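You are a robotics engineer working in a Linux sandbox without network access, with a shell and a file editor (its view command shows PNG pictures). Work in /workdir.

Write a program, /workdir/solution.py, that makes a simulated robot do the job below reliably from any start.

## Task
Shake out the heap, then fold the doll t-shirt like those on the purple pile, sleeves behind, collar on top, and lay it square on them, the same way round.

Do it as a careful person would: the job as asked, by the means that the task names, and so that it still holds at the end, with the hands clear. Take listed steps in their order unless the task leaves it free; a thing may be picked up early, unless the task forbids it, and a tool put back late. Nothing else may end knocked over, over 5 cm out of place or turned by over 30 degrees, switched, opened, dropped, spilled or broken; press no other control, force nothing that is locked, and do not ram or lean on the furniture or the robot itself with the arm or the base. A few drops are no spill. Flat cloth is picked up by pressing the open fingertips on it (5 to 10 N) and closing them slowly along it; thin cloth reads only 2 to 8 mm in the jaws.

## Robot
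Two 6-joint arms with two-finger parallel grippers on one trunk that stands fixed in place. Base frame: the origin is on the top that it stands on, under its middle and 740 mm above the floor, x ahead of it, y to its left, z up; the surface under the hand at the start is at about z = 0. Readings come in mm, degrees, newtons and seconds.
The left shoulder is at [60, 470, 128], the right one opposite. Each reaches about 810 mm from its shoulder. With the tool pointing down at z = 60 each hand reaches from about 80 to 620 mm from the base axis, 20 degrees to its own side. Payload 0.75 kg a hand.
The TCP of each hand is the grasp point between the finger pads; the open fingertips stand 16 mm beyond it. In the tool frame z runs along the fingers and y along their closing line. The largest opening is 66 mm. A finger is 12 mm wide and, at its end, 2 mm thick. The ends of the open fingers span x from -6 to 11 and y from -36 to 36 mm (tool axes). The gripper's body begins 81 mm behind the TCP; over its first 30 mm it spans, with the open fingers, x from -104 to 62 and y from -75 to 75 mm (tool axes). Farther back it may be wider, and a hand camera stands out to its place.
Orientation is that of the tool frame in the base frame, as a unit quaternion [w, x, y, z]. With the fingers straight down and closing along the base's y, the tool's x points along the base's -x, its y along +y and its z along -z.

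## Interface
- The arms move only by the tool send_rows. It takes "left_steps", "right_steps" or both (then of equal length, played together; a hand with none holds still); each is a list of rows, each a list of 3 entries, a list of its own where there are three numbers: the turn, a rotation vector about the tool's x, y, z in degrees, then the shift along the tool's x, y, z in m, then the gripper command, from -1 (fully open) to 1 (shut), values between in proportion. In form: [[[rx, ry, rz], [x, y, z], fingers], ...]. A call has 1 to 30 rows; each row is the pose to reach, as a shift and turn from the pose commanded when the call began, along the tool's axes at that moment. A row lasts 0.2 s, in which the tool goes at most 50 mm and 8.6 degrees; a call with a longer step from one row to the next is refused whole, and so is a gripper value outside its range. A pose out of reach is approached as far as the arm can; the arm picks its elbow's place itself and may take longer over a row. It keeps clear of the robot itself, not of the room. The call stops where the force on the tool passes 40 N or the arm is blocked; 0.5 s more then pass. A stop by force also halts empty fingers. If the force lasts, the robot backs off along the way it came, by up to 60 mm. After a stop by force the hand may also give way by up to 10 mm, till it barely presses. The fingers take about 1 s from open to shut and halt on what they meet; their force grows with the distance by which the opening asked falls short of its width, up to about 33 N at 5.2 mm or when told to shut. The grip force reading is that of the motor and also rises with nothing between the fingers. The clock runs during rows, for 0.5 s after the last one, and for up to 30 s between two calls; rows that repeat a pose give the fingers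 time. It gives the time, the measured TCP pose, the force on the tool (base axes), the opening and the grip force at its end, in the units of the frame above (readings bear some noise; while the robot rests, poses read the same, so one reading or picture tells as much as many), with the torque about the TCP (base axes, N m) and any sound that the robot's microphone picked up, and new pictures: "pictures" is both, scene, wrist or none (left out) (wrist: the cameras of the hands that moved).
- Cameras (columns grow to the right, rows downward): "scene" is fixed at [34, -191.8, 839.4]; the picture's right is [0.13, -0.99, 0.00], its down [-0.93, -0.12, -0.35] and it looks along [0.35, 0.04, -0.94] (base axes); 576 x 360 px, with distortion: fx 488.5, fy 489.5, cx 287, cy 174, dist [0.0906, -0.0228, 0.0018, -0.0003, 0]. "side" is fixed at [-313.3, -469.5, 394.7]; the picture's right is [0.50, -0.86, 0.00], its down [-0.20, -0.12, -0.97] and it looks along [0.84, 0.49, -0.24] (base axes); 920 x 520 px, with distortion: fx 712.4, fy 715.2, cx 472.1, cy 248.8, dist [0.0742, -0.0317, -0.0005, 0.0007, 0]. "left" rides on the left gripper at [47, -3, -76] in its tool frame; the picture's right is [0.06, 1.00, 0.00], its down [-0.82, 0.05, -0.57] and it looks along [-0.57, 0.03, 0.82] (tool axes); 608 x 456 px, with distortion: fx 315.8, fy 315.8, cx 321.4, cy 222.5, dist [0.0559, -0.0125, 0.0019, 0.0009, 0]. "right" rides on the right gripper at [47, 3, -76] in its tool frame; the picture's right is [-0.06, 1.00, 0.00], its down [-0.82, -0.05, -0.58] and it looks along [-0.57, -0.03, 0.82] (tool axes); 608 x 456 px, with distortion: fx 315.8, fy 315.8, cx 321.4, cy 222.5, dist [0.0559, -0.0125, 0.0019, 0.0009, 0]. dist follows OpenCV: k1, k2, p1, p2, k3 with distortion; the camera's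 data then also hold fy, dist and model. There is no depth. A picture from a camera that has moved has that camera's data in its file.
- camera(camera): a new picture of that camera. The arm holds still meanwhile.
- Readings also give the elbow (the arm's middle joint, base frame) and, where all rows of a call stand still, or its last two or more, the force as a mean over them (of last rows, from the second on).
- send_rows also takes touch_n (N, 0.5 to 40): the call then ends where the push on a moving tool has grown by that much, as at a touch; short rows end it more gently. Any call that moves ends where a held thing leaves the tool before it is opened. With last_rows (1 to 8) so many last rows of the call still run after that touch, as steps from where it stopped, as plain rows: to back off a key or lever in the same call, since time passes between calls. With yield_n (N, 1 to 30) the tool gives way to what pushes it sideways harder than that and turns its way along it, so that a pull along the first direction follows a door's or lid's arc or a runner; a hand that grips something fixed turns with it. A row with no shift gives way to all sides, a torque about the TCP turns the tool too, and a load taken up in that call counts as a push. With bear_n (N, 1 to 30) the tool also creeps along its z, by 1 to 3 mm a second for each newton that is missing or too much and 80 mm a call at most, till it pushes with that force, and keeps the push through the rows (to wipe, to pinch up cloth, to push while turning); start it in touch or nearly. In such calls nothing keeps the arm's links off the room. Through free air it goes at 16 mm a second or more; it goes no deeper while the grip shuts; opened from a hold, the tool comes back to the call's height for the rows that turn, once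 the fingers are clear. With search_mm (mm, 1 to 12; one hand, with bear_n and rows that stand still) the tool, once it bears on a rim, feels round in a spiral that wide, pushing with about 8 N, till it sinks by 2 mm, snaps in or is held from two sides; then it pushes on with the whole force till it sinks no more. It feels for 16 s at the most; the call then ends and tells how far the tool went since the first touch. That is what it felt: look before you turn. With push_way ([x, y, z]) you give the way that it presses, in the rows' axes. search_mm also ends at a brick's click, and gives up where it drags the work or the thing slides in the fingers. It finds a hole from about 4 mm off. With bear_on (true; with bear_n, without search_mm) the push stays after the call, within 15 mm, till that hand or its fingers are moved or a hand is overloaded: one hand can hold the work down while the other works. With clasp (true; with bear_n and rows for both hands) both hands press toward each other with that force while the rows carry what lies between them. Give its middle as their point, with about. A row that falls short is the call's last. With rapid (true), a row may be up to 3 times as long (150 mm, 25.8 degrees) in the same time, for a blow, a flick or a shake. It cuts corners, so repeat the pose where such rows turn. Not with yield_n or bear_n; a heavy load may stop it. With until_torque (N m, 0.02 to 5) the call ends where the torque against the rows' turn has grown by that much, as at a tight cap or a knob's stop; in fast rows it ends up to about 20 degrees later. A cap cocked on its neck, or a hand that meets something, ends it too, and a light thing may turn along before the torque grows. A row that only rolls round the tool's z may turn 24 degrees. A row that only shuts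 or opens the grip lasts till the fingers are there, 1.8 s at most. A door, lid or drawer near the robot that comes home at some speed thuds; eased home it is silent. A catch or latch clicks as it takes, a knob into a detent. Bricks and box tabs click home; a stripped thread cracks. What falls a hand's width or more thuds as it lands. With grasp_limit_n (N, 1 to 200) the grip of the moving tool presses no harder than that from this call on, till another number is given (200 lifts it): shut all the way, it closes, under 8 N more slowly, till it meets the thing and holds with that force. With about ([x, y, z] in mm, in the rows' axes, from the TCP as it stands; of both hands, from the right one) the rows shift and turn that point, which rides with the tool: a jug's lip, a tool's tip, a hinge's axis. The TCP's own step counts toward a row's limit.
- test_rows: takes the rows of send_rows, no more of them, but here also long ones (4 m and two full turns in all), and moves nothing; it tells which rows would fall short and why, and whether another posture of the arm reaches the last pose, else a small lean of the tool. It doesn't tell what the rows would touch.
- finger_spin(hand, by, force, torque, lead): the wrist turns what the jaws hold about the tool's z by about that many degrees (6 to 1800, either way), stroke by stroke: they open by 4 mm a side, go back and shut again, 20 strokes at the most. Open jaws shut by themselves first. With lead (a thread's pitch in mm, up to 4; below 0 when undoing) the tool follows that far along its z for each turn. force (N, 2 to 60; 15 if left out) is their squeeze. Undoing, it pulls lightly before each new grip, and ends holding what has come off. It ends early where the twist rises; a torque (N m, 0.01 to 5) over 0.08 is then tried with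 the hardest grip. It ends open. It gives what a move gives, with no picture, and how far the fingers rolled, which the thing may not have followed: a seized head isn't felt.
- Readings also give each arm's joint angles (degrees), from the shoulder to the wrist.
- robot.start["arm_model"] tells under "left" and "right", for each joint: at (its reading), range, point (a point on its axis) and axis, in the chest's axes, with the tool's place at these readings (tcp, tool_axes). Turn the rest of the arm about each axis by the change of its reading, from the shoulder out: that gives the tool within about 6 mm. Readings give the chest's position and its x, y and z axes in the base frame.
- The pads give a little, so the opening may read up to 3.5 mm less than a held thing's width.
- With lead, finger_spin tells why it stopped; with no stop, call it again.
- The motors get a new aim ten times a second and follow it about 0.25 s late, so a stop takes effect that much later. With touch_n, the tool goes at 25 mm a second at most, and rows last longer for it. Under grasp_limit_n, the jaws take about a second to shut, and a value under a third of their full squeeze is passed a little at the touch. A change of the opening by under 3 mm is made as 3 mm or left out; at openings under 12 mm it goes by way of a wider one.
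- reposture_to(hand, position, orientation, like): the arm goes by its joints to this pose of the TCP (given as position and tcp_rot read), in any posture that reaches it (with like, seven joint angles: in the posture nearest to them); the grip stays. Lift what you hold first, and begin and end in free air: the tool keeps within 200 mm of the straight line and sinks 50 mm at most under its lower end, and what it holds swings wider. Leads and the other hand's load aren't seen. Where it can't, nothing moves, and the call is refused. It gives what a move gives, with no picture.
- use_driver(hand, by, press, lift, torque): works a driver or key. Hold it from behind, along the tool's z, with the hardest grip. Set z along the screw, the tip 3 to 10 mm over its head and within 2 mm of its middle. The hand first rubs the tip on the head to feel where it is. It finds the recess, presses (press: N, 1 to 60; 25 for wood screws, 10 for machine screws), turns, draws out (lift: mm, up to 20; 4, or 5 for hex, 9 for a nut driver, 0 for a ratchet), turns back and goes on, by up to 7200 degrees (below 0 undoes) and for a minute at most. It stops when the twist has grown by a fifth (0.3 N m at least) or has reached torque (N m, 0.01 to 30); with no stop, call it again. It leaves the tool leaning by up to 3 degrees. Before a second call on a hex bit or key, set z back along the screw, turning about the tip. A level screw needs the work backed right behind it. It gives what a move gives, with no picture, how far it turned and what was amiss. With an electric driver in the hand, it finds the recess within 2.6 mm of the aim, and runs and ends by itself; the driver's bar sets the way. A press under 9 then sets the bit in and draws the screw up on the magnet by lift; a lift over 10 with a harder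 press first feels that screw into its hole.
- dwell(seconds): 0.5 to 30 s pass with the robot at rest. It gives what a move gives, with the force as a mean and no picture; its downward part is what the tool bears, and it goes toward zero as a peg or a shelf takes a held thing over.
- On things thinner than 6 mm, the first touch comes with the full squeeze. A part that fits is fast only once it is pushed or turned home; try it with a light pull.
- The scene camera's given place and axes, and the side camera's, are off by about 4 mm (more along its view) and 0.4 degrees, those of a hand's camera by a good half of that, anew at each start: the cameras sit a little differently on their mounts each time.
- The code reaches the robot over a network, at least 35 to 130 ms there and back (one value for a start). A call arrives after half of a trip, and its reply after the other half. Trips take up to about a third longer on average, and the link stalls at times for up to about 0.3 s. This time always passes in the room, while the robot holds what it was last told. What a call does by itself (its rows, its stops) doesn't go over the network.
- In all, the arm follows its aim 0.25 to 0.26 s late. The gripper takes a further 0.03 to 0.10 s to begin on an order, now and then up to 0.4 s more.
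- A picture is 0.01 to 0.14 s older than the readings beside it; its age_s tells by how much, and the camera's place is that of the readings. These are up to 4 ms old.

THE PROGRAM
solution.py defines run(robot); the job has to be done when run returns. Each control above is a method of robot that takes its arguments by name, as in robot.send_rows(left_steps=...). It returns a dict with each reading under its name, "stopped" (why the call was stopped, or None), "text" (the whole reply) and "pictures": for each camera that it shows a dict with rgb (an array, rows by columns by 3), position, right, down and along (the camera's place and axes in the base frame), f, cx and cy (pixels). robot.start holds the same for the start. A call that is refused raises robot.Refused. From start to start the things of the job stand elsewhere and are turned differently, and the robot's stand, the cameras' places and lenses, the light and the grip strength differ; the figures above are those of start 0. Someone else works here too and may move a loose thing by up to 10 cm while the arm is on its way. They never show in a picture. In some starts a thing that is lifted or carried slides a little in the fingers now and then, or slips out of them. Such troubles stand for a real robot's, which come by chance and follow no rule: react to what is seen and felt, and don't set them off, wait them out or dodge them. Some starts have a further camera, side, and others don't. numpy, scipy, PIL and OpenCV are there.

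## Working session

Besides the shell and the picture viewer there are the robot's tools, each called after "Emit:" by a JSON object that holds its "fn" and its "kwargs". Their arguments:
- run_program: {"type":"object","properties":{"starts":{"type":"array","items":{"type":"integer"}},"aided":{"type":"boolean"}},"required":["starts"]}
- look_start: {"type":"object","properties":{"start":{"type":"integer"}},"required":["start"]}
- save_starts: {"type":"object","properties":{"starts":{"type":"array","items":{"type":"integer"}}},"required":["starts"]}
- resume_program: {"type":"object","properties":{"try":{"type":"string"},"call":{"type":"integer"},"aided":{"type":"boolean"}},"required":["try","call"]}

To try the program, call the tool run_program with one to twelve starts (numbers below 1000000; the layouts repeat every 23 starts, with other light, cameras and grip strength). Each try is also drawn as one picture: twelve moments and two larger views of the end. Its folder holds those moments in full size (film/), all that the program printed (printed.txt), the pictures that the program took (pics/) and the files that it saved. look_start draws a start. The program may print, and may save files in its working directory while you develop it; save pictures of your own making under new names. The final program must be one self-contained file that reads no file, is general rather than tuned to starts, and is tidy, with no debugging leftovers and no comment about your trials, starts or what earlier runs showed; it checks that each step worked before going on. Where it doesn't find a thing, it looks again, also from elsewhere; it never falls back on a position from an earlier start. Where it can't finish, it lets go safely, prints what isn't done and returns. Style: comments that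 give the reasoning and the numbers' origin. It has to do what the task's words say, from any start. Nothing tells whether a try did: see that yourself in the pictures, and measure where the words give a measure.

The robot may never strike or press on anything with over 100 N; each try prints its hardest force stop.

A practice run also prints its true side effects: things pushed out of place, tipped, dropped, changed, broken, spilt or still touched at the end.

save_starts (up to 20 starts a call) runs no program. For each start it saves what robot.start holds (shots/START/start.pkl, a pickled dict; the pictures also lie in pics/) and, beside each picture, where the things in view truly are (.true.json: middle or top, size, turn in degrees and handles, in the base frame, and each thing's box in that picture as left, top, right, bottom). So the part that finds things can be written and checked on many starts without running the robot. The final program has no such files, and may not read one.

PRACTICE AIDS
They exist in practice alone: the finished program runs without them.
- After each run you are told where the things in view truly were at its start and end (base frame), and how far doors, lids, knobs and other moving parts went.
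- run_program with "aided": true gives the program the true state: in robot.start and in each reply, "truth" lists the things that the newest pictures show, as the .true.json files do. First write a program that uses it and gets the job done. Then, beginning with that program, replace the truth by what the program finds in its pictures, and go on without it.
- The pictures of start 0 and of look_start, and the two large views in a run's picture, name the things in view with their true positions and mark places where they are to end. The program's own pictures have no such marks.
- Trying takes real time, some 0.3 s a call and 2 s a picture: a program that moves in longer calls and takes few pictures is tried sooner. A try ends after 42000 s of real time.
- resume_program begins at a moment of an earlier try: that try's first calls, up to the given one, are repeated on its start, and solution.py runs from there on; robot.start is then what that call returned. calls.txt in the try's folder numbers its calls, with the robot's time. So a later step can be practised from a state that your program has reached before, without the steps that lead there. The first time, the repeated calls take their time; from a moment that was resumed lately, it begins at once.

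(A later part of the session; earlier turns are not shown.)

View /workdir/view/b.png

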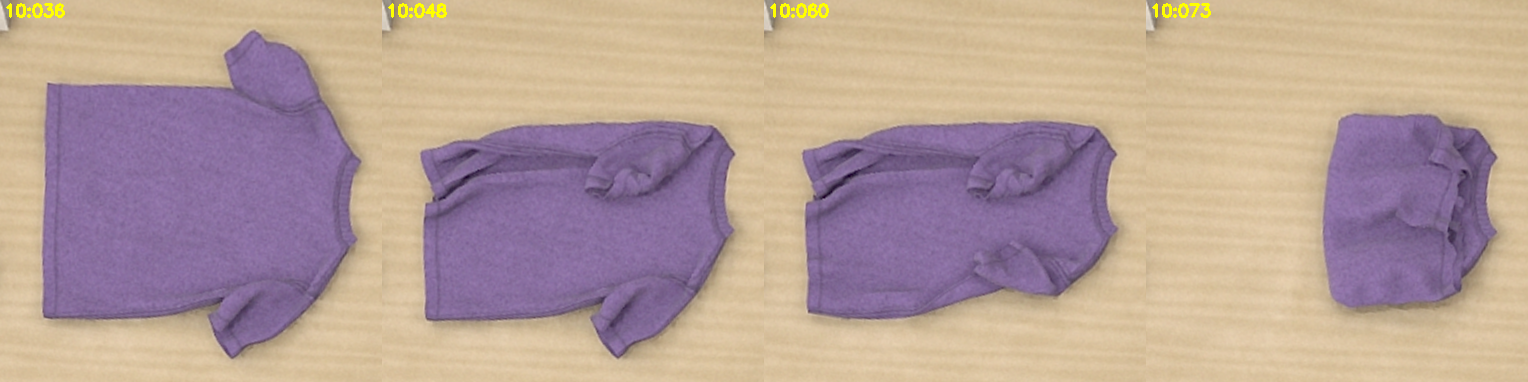

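View /workdir/runs/014_start10/film.png

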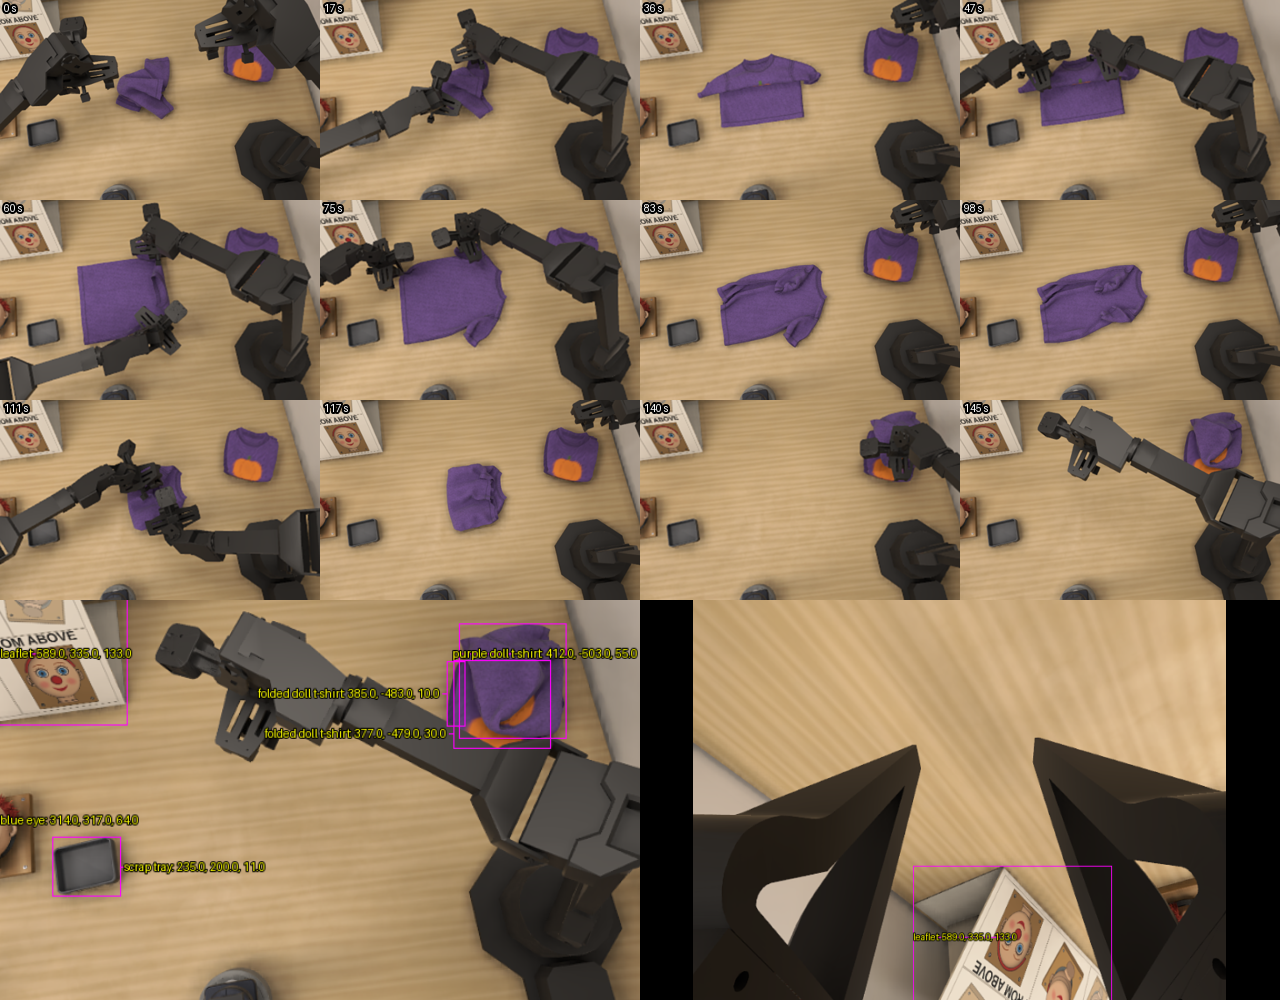

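```bash
cd /workdir && ls runs | tail -30 && wc -l dev/*.py && cat dev/build.sh
```

```text
009_start1
009_start11
009_start2
009_start3
009_start4
009_start5
009_start7
010_start0
010_start1
010_start10
010_start19
010_start3
010_start4
010_start5
010_start6
011_start19
012_start19
013_start19
014_start0
014_start1
014_start10
014_start11
014_start2
014_start3
014_start4
014_start5
014_start6
014_start7
014_start8
014_start9
  339 dev/core.py
  301 dev/core_old.py
   35 dev/dbg.py
   20 dev/e1.py
   12 dev/e2.py
   18 dev/e3.py
   12 dev/e4.py
   68 dev/e5.py
  111 dev/e6.py
   29 dev/e7.py
   78 dev/e8.py
  108 dev/e9.py
   39 dev/fake.py
   30 dev/geo.py
  234 dev/job.py
  105 dev/lib0.py
   19 dev/list.py
   14 dev/mont.py
   17 dev/show.py
 1589 total
cd /workdir; cat dev/core.py dev/dbg.py dev/job.py > solution.py
```

```bash
cd /workdir && cat dev/core.py
```

```text
from collections import namedtuple

import cv2
import numpy as np
from scipy.spatial.transform import Rotation as Rot

HANDS = ('left', 'right')
TIP = 16.0
UP = np.array([0.0, 0.0, 1.0])
UPPER_ARM, FOREARM, HAND = 306.0, 300.0, 216.0
SHOULDER = {'left': np.array([60.0, 470.0, 128.0]), 'right': np.array([60.0, -470.0, 128.0])}
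HAND_BALLS = np.array([[0, 0, -20, 18], [0, 20, -60, 25], [0, -20, -60, 25], [0, 48, -108, 30], [0, -48, -108, 30],
                       [0, 0, -115, 42], [52, 0, -92, 18], [-95, 0, -135, 38], [0, 0, -170, 42], [0, 0, -216, 48]], float)


def unit(deg):
    return np.array([np.cos(np.radians(deg)), np.sin(np.radians(deg))])


def heading(v):
    return float(np.degrees(np.arctan2(v[1], v[0])))


def wrap(deg):
    return (deg + 180.0) % 360.0 - 180.0


def at(xy, z):
    return np.array([xy[0], xy[1], float(z)])


def radial(hand, xy):
    return heading(np.asarray(xy[:2]) - SHOULDER[hand][:2])


def leaning(lean):
    return cv2.Rodrigues(np.radians([lean[1], -lean[0], 0.0]))[0]


class Pose(namedtuple('Pose', 'tip yaw lean width')):
    @property
    def axes(self):
        c, s = unit(self.yaw)
        return leaning(self.lean) @ np.array([[-c, -s, 0.0], [-s, c, 0.0], [0.0, 0.0, -1.0]])

    def but(self, **changes):
        return self._replace(**changes)

    def shifted(self, xy, z=0.0):
        return self.but(tip=self.tip + at(xy, z))

    def toward(self, other, part):
        return Pose(*(a + part * (b - a) for a, b in zip(self[:3], other[:3])), other.width)


UPRIGHT = np.zeros(2)
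STILL = np.zeros(2)


def elbow_of(hand, wrist):
    d = wrist - SHOULDER[hand]
    r, span = np.hypot(d[0], d[1]), np.linalg.norm(d)
    cosine = (span ** 2 + UPPER_ARM ** 2 - FOREARM ** 2) / (2 * span * UPPER_ARM)
    rise = np.arctan2(d[2], r) + np.arccos(np.clip(cosine, -1, 1))
    return SHOULDER[hand] + UPPER_ARM * at(d[:2] / r * np.cos(rise), np.sin(rise))


def strain(hand, pose):
    """0 where the arm takes the pose with ease, else roughly mm beyond."""
    axes = pose.axes
    wrist = pose.tip - HAND * axes[:, 2]
    elbow = elbow_of(hand, wrist)
    bend = np.degrees(np.arccos(np.clip((wrist - elbow) @ axes[:, 2] / FOREARM, -1, 1)))
    lowest = (pose.tip[2] + HAND_BALLS[3:, :3] @ axes[2] - HAND_BALLS[3:, 3]).min()
    excess = (np.linalg.norm(wrist - SHOULDER[hand]) - 585.0, 4.0 * (bend - 120.0), -512.0 - elbow[1],
              240.0 - elbow[2], 22.0 - lowest)
    return sum(max(0.0, e) for e in excess)


def eased(hand, pose):
    least = strain(hand, pose)
    best, outward = pose, unit(radial(hand, pose.tip))
    for extra in sorted(np.arange(-50.0, 76.0, 1.5), key=abs):
        if least == 0:
            break
        option = pose.but(lean=pose.lean + extra * outward)
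        excess = strain(hand, option)
        if excess < least:
            least, best = excess, option
    return best


def balls(hand, pose):
    centres = pose.tip + HAND_BALLS[:, :3] @ pose.axes.T
    forearm = np.linspace(centres[-1], elbow_of(hand, centres[-1]), 5)[1:]
    return np.vstack([centres, forearm]), np.append(HAND_BALLS[:, 3], [38.0] * 4)


def clearance(left, right):
    (a, ra), (b, rb) = balls('left', left), balls('right', right)
    return (np.linalg.norm(a[:, None] - b, axis=-1) - ra[:, None] - rb).min()


def room(hand, pose):
    centres, radii = balls(hand, pose)
    return min((np.hypot(centres[:, 0], centres[:, 1]) - radii).min() - 40.0, (centres[:, 1] - radii).min() + 630.0,
               690.0 - (centres[:, 0] + radii).max())


def rows_between(a, b, step, turn=8.0):
    (ra, rb) = a.axes, b.axes
    shift = np.linalg.norm(b.tip - a.tip - TIP * (rb[:, 2] - ra[:, 2]))
    return max(1, int(np.ceil(max(shift / step, np.degrees(Rot.from_matrix(ra.T @ rb).magnitude()) / turn))))


class Halt(Exception):
    pass


class Arms:
    def __init__(self, robot):
        self.robot = robot
        self.reading = dict(robot.start)
        self.pose = {hand: self.measured(hand) for hand in HANDS}

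    def measured(self, hand):
        w, x, y, z = self.reading[hand + '_tcp_rot']
        axes = Rot.from_quat([x, y, z, w]).as_matrix()
        tip = np.array(self.reading[hand + '_position']) + TIP * axes[:, 2]
        lean = np.degrees(np.arccos(np.clip(-axes[2, 2], -1, 1))) * unit(heading(axes[:, 2]))
        yaw = heading(leaning(lean).T @ axes[:, 1]) - 90.0
        width = self.width(hand)
        return Pose(tip, radial(hand, tip) + wrap(yaw - radial(hand, tip)), lean, width if width > 14 else 0.0)

    def width(self, hand):
        return self.reading[hand + '_grip_width']

    def picture(self, camera):
        reply = self.robot.camera(camera=camera)
        self.reading.update(reply)
        return reply['pictures'][camera]

    def play(self, rows, **options):
        audit(self, rows)
        for first in range(0, len(next(iter(rows.values()))), 30):
            batch = {hand: poses[first:first + 30] for hand, poses in rows.items()}
            steps = {}
            for hand, poses in batch.items():
                base = self.pose[hand].axes
                origin = self.pose[hand].tip - TIP * base[:, 2]
                steps[hand + '_steps'] = [
                    [np.degrees(Rot.from_matrix(base.T @ pose.axes).as_rotvec()).tolist(),
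                     (base.T @ (pose.tip - TIP * pose.axes[:, 2] - origin) / 1000.0).tolist(),
                     float(np.clip(1.0 - pose.width / 33.0, -1, 1))] for pose in poses]
            reply = self.robot.send_rows(**steps, **options)
            self.reading.update(reply)
            note(reply)
            cut_short = reply['stopped'] or 'out of reach' in reply['text']
            for hand, poses in batch.items():
                self.pose[hand] = poses[-1]
                if cut_short:
                    self.pose[hand] = self.measured(hand).but(width=poses[0].width)
                elif 'bear_n' in options:
                    self.pose[hand] = poses[-1].but(tip=at(poses[-1].tip, self.measured(hand).tip[2] - 7.0))
            if cut_short:
                return False
        return True

    def move(self, ways, step=45.0, rest=0, **options):
        legs = max(len(way) for way in ways.values())
        rows = {hand: [self.pose[hand]] for hand in ways}
        for leg in range(legs):
            start = {hand: rows[hand][-1] for hand in ways}
            goal = {hand: eased(hand, way[min(leg, len(way) - 1)]) for hand, way in ways.items()}
            count = max(max(rows_between(start[hand], goal[hand], 0.95 * step, 7.5),
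                            int(abs(goal[hand].yaw - start[hand].yaw) / 7.5)) for hand in ways)
            for part in np.arange(1, count + 1) / count:
                last = {hand: rows[hand][-1] for hand in ways}
                aim = {hand: eased(hand, start[hand].toward(goal[hand], part)) for hand in ways}
                pieces = max(rows_between(last[hand], aim[hand], step, 8.4) for hand in ways)
                for hand in ways:
                    rows[hand] += [last[hand].toward(aim[hand], (k + 1) / pieces) for k in range(pieces)]
        return self.play({hand: poses[1:] + poses[-1:] * rest for hand, poses in rows.items()}, **options)

    def pinch(self, sweeps, force=7.0):
        down = np.mean([self.pose[hand].axes.T @ -UP for hand in sweeps], axis=0)
        parts = [0.0] * 5 + list(np.arange(1, 9) / 8) + [1.0] * 2
        rows = {hand: [self.pose[hand].shifted(part * sweep).but(width=(1 - part) * self.pose[hand].width) for part in parts]
                for hand, sweep in sweeps.items()}
        return self.play(rows, bear_n=force, push_way=(down / np.linalg.norm(down)).tolist())


# ---------------------------------------------------------------- seeing
CELL = 2.0
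ORIGIN = np.array([0.0, -660.0])
GRID = np.stack(np.meshgrid(np.arange(350) * CELL, np.arange(500) * CELL, indexing='ij'), -1) + ORIGIN


def project(picture, points):
    d = points - picture['position']
    depth = d @ picture['along']
    x, y = d @ picture['right'] / np.maximum(depth, 1), d @ picture['down'] / np.maximum(depth, 1)
    k1, k2, p1, p2, k3 = picture.get('dist', np.zeros(5))
    r2 = np.minimum(x * x + y * y, 2.5)
    gain = 1 + r2 * (k1 + r2 * (k2 + r2 * k3))
    u = picture['cx'] + picture['f'] * (x * gain + 2 * p1 * x * y + p2 * (r2 + 2 * x * x))
    v = picture['cy'] + picture.get('fy', picture['f']) * (y * gain + p1 * (r2 + 2 * y * y) + 2 * p2 * x * y)
    return np.where(depth > 1, u, -1).astype(np.float32), v.astype(np.float32)


class View:
    def __init__(self, picture, height=3.0, grid=GRID):
        self.picture, self.grid = picture, grid
        u, v = project(picture, np.dstack([grid, np.full(grid.shape[:2], height)]))
        rgb = cv2.GaussianBlur(picture['rgb'].astype(np.float32), (0, 0), 0.6)
        self.rgb = cv2.remap(rgb, u, v, cv2.INTER_LINEAR)
        self.inside = (u >= 0) & (v >= 0) & (u <= rgb.shape[1] - 1) & (v <= rgb.shape[0] - 1)
        tone = np.log(self.rgb + 4.0)
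        blue, red = tone[..., 2] - tone[..., 1], tone[..., 0] - tone[..., 1]
        self.purple = self.inside & (blue > 0.14) & (red > 0.08)
        self.orange = self.inside & (blue < -0.58) & (red > 0.4)
        self.cloth = self.purple | self.orange | (self.inside & (red > 0.36))
        self.wood = self.inside & ~self.cloth & (blue < -0.12) & (self.rgb[..., 1] > 60)


def disc(mm):
    size = 2 * int(round(mm / CELL)) + 1
    return cv2.getStructuringElement(cv2.MORPH_ELLIPSE, (size, size))


def cell_of(xy):
    return tuple(np.clip(np.round((np.asarray(xy[:2]) - ORIGIN) / CELL).astype(int), 0, np.array(GRID.shape[:2]) - 1))


def patches(view):
    mask = cv2.morphologyEx(view.cloth.astype(np.uint8), cv2.MORPH_OPEN, disc(4))
    count, labels = cv2.connectedComponents(mask)
    found = []
    for k in range(1, count):
        patch = (labels == k).astype(np.uint8)
        if (view.purple & (patch > 0)).sum() * CELL ** 2 > 3000:
            cv2.drawContours(patch, cv2.findContours(patch, cv2.RETR_EXTERNAL, cv2.CHAIN_APPROX_NONE)[0], -1, 1, -1)
            found.append(patch > 0)
    return found


def outline(mask):
    contour = max(cv2.findContours(mask.astype(np.uint8), cv2.RETR_EXTERNAL, cv2.CHAIN_APPROX_NONE)[0], key=len)
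    return contour[:, 0, ::-1] * CELL + ORIGIN


def depth_map(mask):
    m = mask.astype(np.uint8)
    return CELL * (cv2.distanceTransform(m, cv2.DIST_L2, 5) - cv2.distanceTransform(1 - m, cv2.DIST_L2, 5))


def hand_offset(picture, mask, xy):
    """Shift from where the map has the cloth to where the hand's camera sees it."""
    view = View(picture)
    near = np.linalg.norm(GRID - xy[:2], axis=-1) < 55
    seen = (view.cloth.astype(np.float32) - view.wood) * near
    i, j = cell_of(xy)
    pad, reach = 30, 12
    seen = np.pad(seen, 60)[i + 60 - pad:i + 61 + pad, j + 60 - pad:j + 61 + pad]
    known = np.pad(np.clip(depth_map(mask) / 4.0, -1, 1), 60, constant_values=-1)
    known = known[i + 60 - pad - reach:i + 61 + pad + reach, j + 60 - pad - reach:j + 61 + pad + reach]
    score = cv2.matchTemplate(known.astype(np.float32), seen, cv2.TM_CCORR) / max(np.abs(seen).sum(), 1)
    shifts = -CELL * (np.stack(np.meshgrid(*[np.arange(-reach, reach + 1)] * 2, indexing='ij'), -1))
    best = np.unravel_index(np.argmax(score - 1.5e-4 * (shifts ** 2).sum(-1)), score.shape)
    return shifts[best], float(score[best])


def sample(field, points):
    index = np.clip(np.round((points - ORIGIN) / CELL).astype(int), 0, np.array(field.shape) - 1)
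    return field[index[..., 0], index[..., 1]]


# ---------------------------------------------------------------- the shirt's pattern
NECK, SHOULDER_END, ARMPIT, HEM = (0.0, 41.0), (-33.0, 105.0), (-135.0, 128.0), (-338.0, 128.0)


def mirrored(points):
    return [(a, -b) for a, b in reversed(points)]


def edge_points(*lines):
    """Points and outward normals along polylines that run anticlockwise round the cloth."""
    points, normals = [], []
    for line in lines:
        for a, b in zip(np.array(line[:-1], float), np.array(line[1:], float)):
            length = np.linalg.norm(b - a)
            count = max(2, int(length / 10))
            points += [a + (b - a) * (k + 0.5) / count for k in range(count)]
            normals += [np.array([b[1] - a[1], a[0] - b[0]]) / length] * count
    return np.array(points), np.array(normals)


YOKE_LINE = mirrored([(-9.0, 18.0), NECK, SHOULDER_END]) + [(-9.0, 18.0), NECK, SHOULDER_END]
HEM_LINE = [(-200.0, 128.0), HEM] + mirrored([(-200.0, 128.0), HEM])
YOKE, SKIRT, BODY = edge_points(YOKE_LINE), edge_points(HEM_LINE), edge_points(YOKE_LINE, HEM_LINE)


class Frame:
    def __init__(self, origin, angle):
        self.origin, self.angle = np.array(origin, float), wrap(angle)
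        self.ahead, self.left = unit(angle), unit(angle + 90.0)

    def place(self, points):
        return self.origin + np.asarray(points, float) @ np.array([self.ahead, self.left])

    def local(self, points):
        return (np.asarray(points, float) - self.origin) @ np.array([self.ahead, self.left]).T


def fit_edges(mask, pattern, like=None):
    """Best place of a piece of outline on a mask, and the mean misfit in mm."""
    points, normals = pattern
    anchor = points[len(points) // 2]
    probes = np.vstack([points - 4 * normals, points + 4 * normals]) - anchor
    wanted = np.repeat([4.0, -4.0], len(points))
    depth = depth_map(mask)

    def misfit(spots, angle):
        turned = probes @ np.array([unit(angle), unit(angle + 90.0)])
        return np.minimum(np.abs(sample(depth, spots[:, None] + turned) - wanted), 15.0).mean(1)

    def best_of(spots, choices):
        table = np.array([misfit(spots, angle) for angle in choices])
        k, n = np.unravel_index(table.argmin(), table.shape)
        return table[k, n], spots[n], choices[k]

    spots, angles = outline(mask)[::2], np.arange(0.0, 360.0, 5.0)
    if like is not None:
        spots = spots[np.abs(like.local(spots)[:, 1] - anchor[1]) < 25]
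        angles = like.angle + np.arange(-10.0, 10.1, 5.0)
    _, spot, angle = best_of(spots, angles)
    around = np.stack(np.meshgrid(*[np.arange(-10.0, 11.0, 2.0)] * 2), -1).reshape(-1, 2)
    cost, spot, angle = best_of(spot + around, angle + np.arange(-5.0, 5.1, 1.0))
    return Frame(spot - anchor @ np.array([unit(angle), unit(angle + 90.0)]), angle), float(cost)
```

```bash
cd /workdir && cat dev/job.py && cat dev/dbg.py
```

```text
# ---------------------------------------------------------------- pinching and letting go
Grasp = namedtuple('Grasp', 'pose sweep cost')
PARK = {'left': Pose(np.array([300.0, 390.0, 190.0]), -20.0, UPRIGHT, 44.0),
        'right': Pose(np.array([380.0, -480.0, 190.0]), 0.0, UPRIGHT, 44.0)}


def grasp_options(hand, depth, end, closing, slack, width, need, inward=None, yaw=None):
    centres = end + np.stack(np.meshgrid(*[np.arange(-40.0, 41.0, 2.0)] * 2), -1).reshape(-1, 2)
    options = []
    for off in np.arange(-slack, slack + 1.0, 10.0):
        along, across = unit(closing + off), unit(closing + off + 90.0)
        line = np.linspace(-width / 2, width / 2, 12)[:, None] * along
        cost = np.linalg.norm(centres - end, axis=1) + 0.15 * abs(off) * (slack < 80)
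        for side in (-11.0, 0.0, 11.0):
            under = sample(depth, centres[:, None] + line + side * across)
            cost += 2.0 * np.maximum(0.0, need - (under > 0).mean(1) * width) + 0.15 * under.max(1) * (slack >= 80)
        centre = centres[cost.argmin()]
        sweep = STILL if inward is None else width / 2 * along * np.sign(along @ inward)
        for turn in (90.0, -90.0):
            twist = wrap(closing + off + turn - radial(hand, centre))
            facing = radial(hand, centre) + twist
            if abs(twist) > 148 or (yaw is not None and abs(wrap(facing - yaw)) > 90):
                continue
            for tilt in np.arange(-20.0, 46.0, 5.0):
                pose = Pose(at(centre, 0.0), facing, tilt * unit(facing), width)
                if all(strain(hand, pose.shifted(STILL, z)) == 0 for z in (3.0, 35.0)) and room(hand, pose) > 15:
                    options.append(Grasp(pose, sweep, cost.min() + 0.03 * abs(twist) + 0.004 * (tilt - 5.0) ** 2))
    return sorted(options, key=lambda grasp: grasp.cost)


def choose(options):
    if not all(options.values()):
        raise Halt('the shirt lies out of reach')
    if len(options) == 1:
        return {hand: found[0] for hand, found in options.items()}
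    pairs = sorted(((a, b) for a in options['left'] for b in options['right']), key=lambda p: p[0].cost + p[1].cost)
    for left, right in pairs[:3000]:
        if clearance(left.pose, right.pose) > 40:
            return {'left': left, 'right': right}
    raise Halt('the hands have no room side by side')


def park(arms):
    arms.move({hand: [pose.but(tip=at(pose.tip, max(pose.tip[2], 80.0))), PARK[hand]] for hand, pose in arms.pose.items()}, step=48)


def take(arms, mask, grasps):
    def above(pose):
        return [pose.shifted(STILL, 95.0), pose.shifted(STILL, 35.0)]
    for h, g in grasps.items(): log(' grasp', h, g.pose.tip[:2], g.pose.yaw, g.pose.lean, g.cost)
    if not arms.move({hand: above(grasp.pose) for hand, grasp in grasps.items()}):
        raise Halt('blocked on the way to the shirt')
    offsets, aims = {}, {}
    for hand, grasp in grasps.items():
        offsets[hand], match = hand_offset(arms.picture(hand), mask, grasp.pose.tip)
        log(' offset', hand, offsets[hand], match * 100)
        aims[hand] = grasp.pose.shifted(offsets[hand] - 3.0 * unit(radial(hand, grasp.pose.tip)))
    for attempt in range(3):
        arms.move({hand: [aim.shifted(STILL, 10.0)] for hand, aim in aims.items()})
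        arms.pinch({hand: grasps[hand].sweep for hand in aims}); rep(arms, 'pinch', aims)
        middle = GRID[mask].mean(0)
        aims = {hand: aim.shifted(6.0 * unit(heading(middle - aim.tip[:2]))).but(width=aim.width + 6.0)
                for hand, aim in aims.items() if arms.width(hand) < 0.9}
        if not aims:
            return offsets
        arms.move({hand: [arms.pose[hand].but(width=aim.width).shifted(STILL, 30.0), aim.shifted(STILL, 30.0)] for hand, aim in aims.items()})
    raise Halt('the fingers closed empty')


def carry(arms, ways, **options):
    if not arms.move(ways, **options) or min(arms.width(hand) for hand in ways) < 0.5:
        rep(arms, 'LOST')
        raise Halt('the shirt slipped')


def let_go(arms, ways, width=28.0, wipe=22.0):
    opened = {hand: arms.pose[hand].but(width=width) for hand in ways}
    arms.move({hand: [opened[hand], opened[hand].shifted(wipe * way, 2.0), opened[hand].shifted((wipe + 12.0) * way, 40.0)]
               for hand, way in ways.items()}, step=16)


def look(arms, near):
    park(arms)
    view = View(arms.picture('scene')); log('LOOK', brief(arms))
    return view, min(patches(view), key=lambda patch: np.linalg.norm(GRID[patch].mean(0) - near))


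# ---------------------------------------------------------------- shaking out
def abreast(centre, z, half, turn=0.0, yaws=(-90.0, 90.0), leans=(24.0, 24.0)):
    out = unit(90.0 + turn)
    return {hand: Pose(at(np.array(centre) + side * half * out, z), yaw, -side * inward * out, 0.0)
            for hand, side, yaw, inward in zip(HANDS, (1, -1), yaws, leans)}


def together(*stations):
    return {hand: [station[hand] for station in stations] for hand in stations[0]}


def shake(arms):
    high = {hand: eased(hand, pose.shifted(STILL, 40.0)) for hand, pose in arms.pose.items()}
    carry(arms, {hand: [high[hand]] for hand in HANDS})
    carry(arms, {hand: [pose.shifted(STILL, z) for z in (-100.0, -100.0, 0.0, 0.0) * 2 + (-40.0,)] for hand, pose in high.items()},
          step=140, rapid=True, rest=2)


def open_by_ends(arms, mask):
    edge = outline(mask)
    spans = np.linalg.norm(edge[:, None] - edge, axis=-1)
    ends = sorted(edge[list(np.unravel_index(spans.argmax(), spans.shape))], key=lambda p: -p[1])
    depth = depth_map(mask)
    take(arms, mask, choose({hand: grasp_options(hand, depth, end, 0.0, 90.0, 42.0, 38.0, yaw=radial(hand, end)) for hand, end in zip(HANDS, ends)}))
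    left, right = (arms.pose[hand] for hand in HANDS)
    top = abreast((320, -45), 380, 175)
    carry(arms, {'right': [right.shifted(STILL, 70.0), abreast((360, -45), 250, 125)['right'], abreast((330, -45), 380, 135)['right'], top['right']],
                 'left': [left.shifted(STILL, 22.0), abreast((330, -45), 25, 70)['left'], abreast((330, -45), 60, 70)['left'], top['left']]})
    shake(arms); rep(arms, 'shaken'); log(brief(arms))
    carry(arms, together(abreast((220, -45), 300, 175), abreast((230, -45), 230, 175), abreast((445, -45), 100, 175), abreast((335, -45), 12, 178)))
    let_go(arms, {'left': unit(90), 'right': unit(-90)}, wipe=5.0)


def lay_face_down(arms, mask, shirt, out):
    depth = depth_map(mask)
    edge = shirt.local(outline(mask))
    options = {}
    for hand, side in zip(HANDS, (1, -1)):
        band = edge[np.abs(edge[:, 1] - side * out) < 4]
        end = shirt.place(band[band[:, 0].argmax()])
        options[hand] = grasp_options(hand, depth, end, shirt.angle + side * 10.0, 20.0, 40.0, 32.0, yaw=-90.0)
    take(arms, mask, choose(options))
    half = np.linalg.norm(arms.pose['left'].tip[:2] - arms.pose['right'].tip[:2]) / 2 + 4.0
    yaws = (-75.0, -85.0)
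    carry(arms, together({hand: pose.shifted(STILL, 70.0) for hand, pose in arms.pose.items()},
                         abreast((350, -45), 250, half, 0.0, yaws), abreast((320, -45), 380, half, 0.0, yaws)))
    shake(arms); rep(arms, 'shaken'); log(brief(arms))
    yaws, leans = (-60.0, -10.0), (15.0, 0.0)
    hang = 338.0 - 0.4 * (half - 20.0)
    last = -240.0 + (338.0 - hang) + 12.0
    carry(arms, together(abreast((305, 20), 375, half, 45.0, (-65.0, -55.0), (24.0, 10.0)), abreast((308, 100), hang + 45, half, 90.0, yaws, leans)), rest=2)
    arms.picture('side')
    carry(arms, together(abreast((308, 100), hang - 5, half, 90.0, yaws, leans), abreast((308, last), 14, half, 90.0, yaws, leans))); rep(arms, 'laid')
    let_go(arms, {hand: unit(-90) for hand in HANDS})


# ---------------------------------------------------------------- folding
def swing(arms, ends, rise, height, leans=None, pieces=8):
    ways = {}
    for hand, end in ends.items():
        start, pose = arms.measured(hand).tip, arms.pose[hand]
        radius = np.linalg.norm(end - start[:2]) / 2
        ways[hand] = []
        for angle in np.linspace(0.0, np.pi, pieces + 1)[1:]:
            part = (1 - np.cos(angle)) / 2
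            tip = at(start[:2] + part * (end - start[:2]), start[2] + (rise * radius + 5.0) * np.sin(angle) + height * angle / np.pi)
            ways[hand].append(pose.but(tip=tip, lean=pose.lean + part * (STILL if leans is None else leans[hand])))
    carry(arms, ways, step=30); rep(arms, 'swung', ends)


def fold_side(arms, mask, shirt, side):
    edge, depth, inward = shirt.local(outline(mask)), depth_map(mask), -side * shirt.left
    upper = edge[edge[:, 0] > -190]
    sleeve, corner = upper[np.argmax(side * upper[:, 1])], edge[np.argmax(side * edge[:, 1] - edge[:, 0])]
    log('sleeve', sleeve, 'corner', corner)
    offsets = take(arms, mask, choose({
        'right': grasp_options('right', depth, shirt.place(sleeve), shirt.angle + 90, 10.0, 44.0, 36.0, inward, 90.0),
        'left': grasp_options('left', depth, shirt.place(corner + [6, 0]), shirt.angle + 90, 0.0, 40.0, 32.0, inward, -90.0)}))
    ends = {}
    for hand, line in (('right', 90.0), ('left', 80.0)):
        held = shirt.local(arms.measured(hand).tip[:2] - offsets[hand]); log(' from', hand, held)
        ends[hand] = shirt.place([held[0], side * min(2 * line - side * held[1], line - 28.0)]) + offsets[hand]
    swing(arms, ends, 0.7, 13.0, {hand: -20.0 * inward for hand in HANDS})
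    arms.picture('side')
    let_go(arms, {hand: inward for hand in HANDS})


def fold_in_half(arms, mask, shirt, two):
    edge, depth = shirt.local(outline(mask)), depth_map(mask)
    low = edge[edge[:, 0] < edge[:, 0].min() + 60]
    middle = (low[:, 1].min() + low[:, 1].max()) / 2
    spots = {'left': middle + 50.0, 'right': middle - 50.0} if two else {'right': middle}
    options = {}
    for hand, across in spots.items():
        band = edge[np.abs(edge[:, 1] - across) < 5]
        options[hand] = grasp_options(hand, depth, shirt.place(band[band[:, 0].argmin()]), shirt.angle, 30.0, 44.0, 36.0, shirt.ahead)
    offsets = take(arms, mask, choose(options))
    ends = {}
    for hand in spots:
        held = shirt.local(arms.measured(hand).tip[:2] - offsets[hand]); log(' from', hand, held)
        ends[hand] = shirt.place([-2 * 186.0 - held[0], held[1]]) + offsets[hand]
    swing(arms, ends, 0.45, 24.0, None if two else {'right': -25.0 * shirt.ahead}, pieces=10)
    arms.picture('side')
    let_go(arms, {hand: shirt.ahead for hand in spots}, wipe=30.0)


def stack(arms, mask, shirt, pile):
    edge = shirt.local(outline(mask))
    middle = (edge[:, 1].min() + edge[:, 1].max()) / 2
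    crease = edge[np.abs(edge[:, 1] - middle) < 30][:, 0].min(); log('packet', edge.min(0), edge.max(0), crease)
    take(arms, mask, choose({'right': grasp_options('right', depth_map(mask), shirt.place([crease, middle]), shirt.angle, 0.0, 40.0, 26.0, shirt.ahead, 180.0)}))
    pose = arms.pose['right']
    carry(arms, {'right': [pose.shifted(10 * shirt.ahead, 80), pose.shifted(70 * shirt.ahead, 170).but(lean=UPRIGHT), pose.shifted(70 * shirt.ahead, 235).but(lean=UPRIGHT)]}, step=25, rest=2)
    arms.picture('side')
    yaw = pose.yaw + wrap(pile.angle - shirt.angle - 180.0)
    way = [Pose(at(pile.place([v, 0]), z), yaw, UPRIGHT, 0.0) for v, z in ((125, 235), (120, 195), (50, 130), (-20, 85), (-66, 58))]
    carry(arms, {'right': way[:1]}, step=30, rest=3); arms.picture('side')
    carry(arms, {'right': way[1:3]}, step=20); arms.picture('side')
    carry(arms, {'right': way[3:]}, step=20); rep(arms, 'laid', ['right']); arms.picture('side')
    let_go(arms, {'right': -pile.ahead}, 36.0, 14.0)
    pose = arms.pose['right']
    arms.move({'right': [pose.shifted([40, 0], 60), Pose(np.array([330.0, -120.0, 200.0]), 50.0, UPRIGHT, 44.0)]})
    arms.picture('scene'); arms.picture('side'); log('END', brief(arms))


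def run(robot):
    arms = Arms(robot); n = layout(arms); out = (95.0, 120.0, 142.0)[n % 3]; two = n // 3 % 2; log('layout', n, out, two)
    pile = Frame(PILES[n][:2], PILES[n][2])
    try:
        view, mask = look(arms, truth(arms)['centre'][:2])
        open_by_ends(arms, mask)
        view, mask = look(arms, (320, -45))
        shirt, misfit = fit_edges(mask, YOKE, Frame((440, -45), 0)); log('yoke', shirt.origin, shirt.angle, misfit)
        lay_face_down(arms, mask, shirt, out)
        view, mask = look(arms, (300, -70))
        shirt, misfit = fit_edges(mask, BODY); log('body', shirt.origin, shirt.angle, misfit)
        if misfit > 6: raise Halt('not flat')
        for side in (1, -1):
            fold_side(arms, mask, shirt, side)
            view, mask = look(arms, (300, -70))
        fold_in_half(arms, mask, shirt, two)
        view, mask = look(arms, (300, -150))
        stack(arms, mask, shirt, pile)
    except Halt as why:
        print('halt', why); log('HALT', why)

np.set_printoptions(precision=1,suppress=True,linewidth=220)
_LOG=open('log.txt','w')
def log(*a):
    print(*[round(float(x),1) if isinstance(x,(float,np.floating)) else x for x in a],file=_LOG,flush=True)
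def truth(A,name='purple'):
    T=A.reading.get('truth')
    if not T: return None
    if isinstance(T,dict): T=T.get('things',T)
    T=[t for t in T if name in t['name']]
    return max(T,key=lambda t:t['centre'][2]) if T else None
def brief(A):
    t=truth(A)
    return '' if t is None else f"oc={np.array(t['own_corners']).astype(int).tolist()} neck={np.array(t['neck']).astype(int).tolist()} open={t['lies_open']} top={t['top_z']}"
def rep(A,tag,hands=HANDS):
    s=f"{tag} t={A.reading['time']:.1f}"
    for h in hands:
        p=A.measured(h).tip; s+=f" | {h[0]} {p.round().astype(int)} e={(p-A.pose[h].tip).round().astype(int)} w={A.width(h)}"
    log(s)
PILES=[(313,-485,22),(398,-467,-22),(263,-432,6),(301,-444,8),(339,-481,-14),(325,-430,-2),(392,-432,-15),(437,-415,38),(375,-488,-17),(410,-411,29),(377,-479,-22),(390,-464,-21),(347,-470,11),(430,-455,25),(405,-473,-30),(336,-401,6),(386,-427,-27),(312,-421,-8),(418,-426,10),(444,-480,28),(371,-375,-20),(393,-377,-19),(307,-406,24)]
def layout(A):
    t=truth(A,'folded')
    return int(np.argmin([np.hypot(p[0]-t['centre'][0],p[1]-t['centre'][1]) for p in PILES]))
def note(reply):
    for l in reply['text'].split('\n'):
        if l.strip() and not l.startswith(('time','left_','right_','chest','pictures','left joints','right joints','stops so')): log('   TEXT',l[:200])
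def audit(A,rows):
    n=len(next(iter(rows.values())))
    P=[{h:rows[h][k] if h in rows else A.pose[h] for h in HANDS} for k in range(n)]
    c=[clearance(p['left'],p['right']) for p in P]; k=int(np.argmin(c))
    if c[k]<20: log('   NEAR',c[k],P[k]['left'].tip,P[k]['right'].tip)
    for h in rows:
        for name,f,lim in (('STRAIN',lambda p:strain(h,p),1),('ROOM',lambda p:-room(h,p),-15),('ROLL',lambda p:abs(p.yaw-radial(h,p.tip)),155)):
            p=max(rows[h],key=f)
            if f(p)>lim: log('   '+name,h,f(p),p.tip,p.yaw,p.lean)
```

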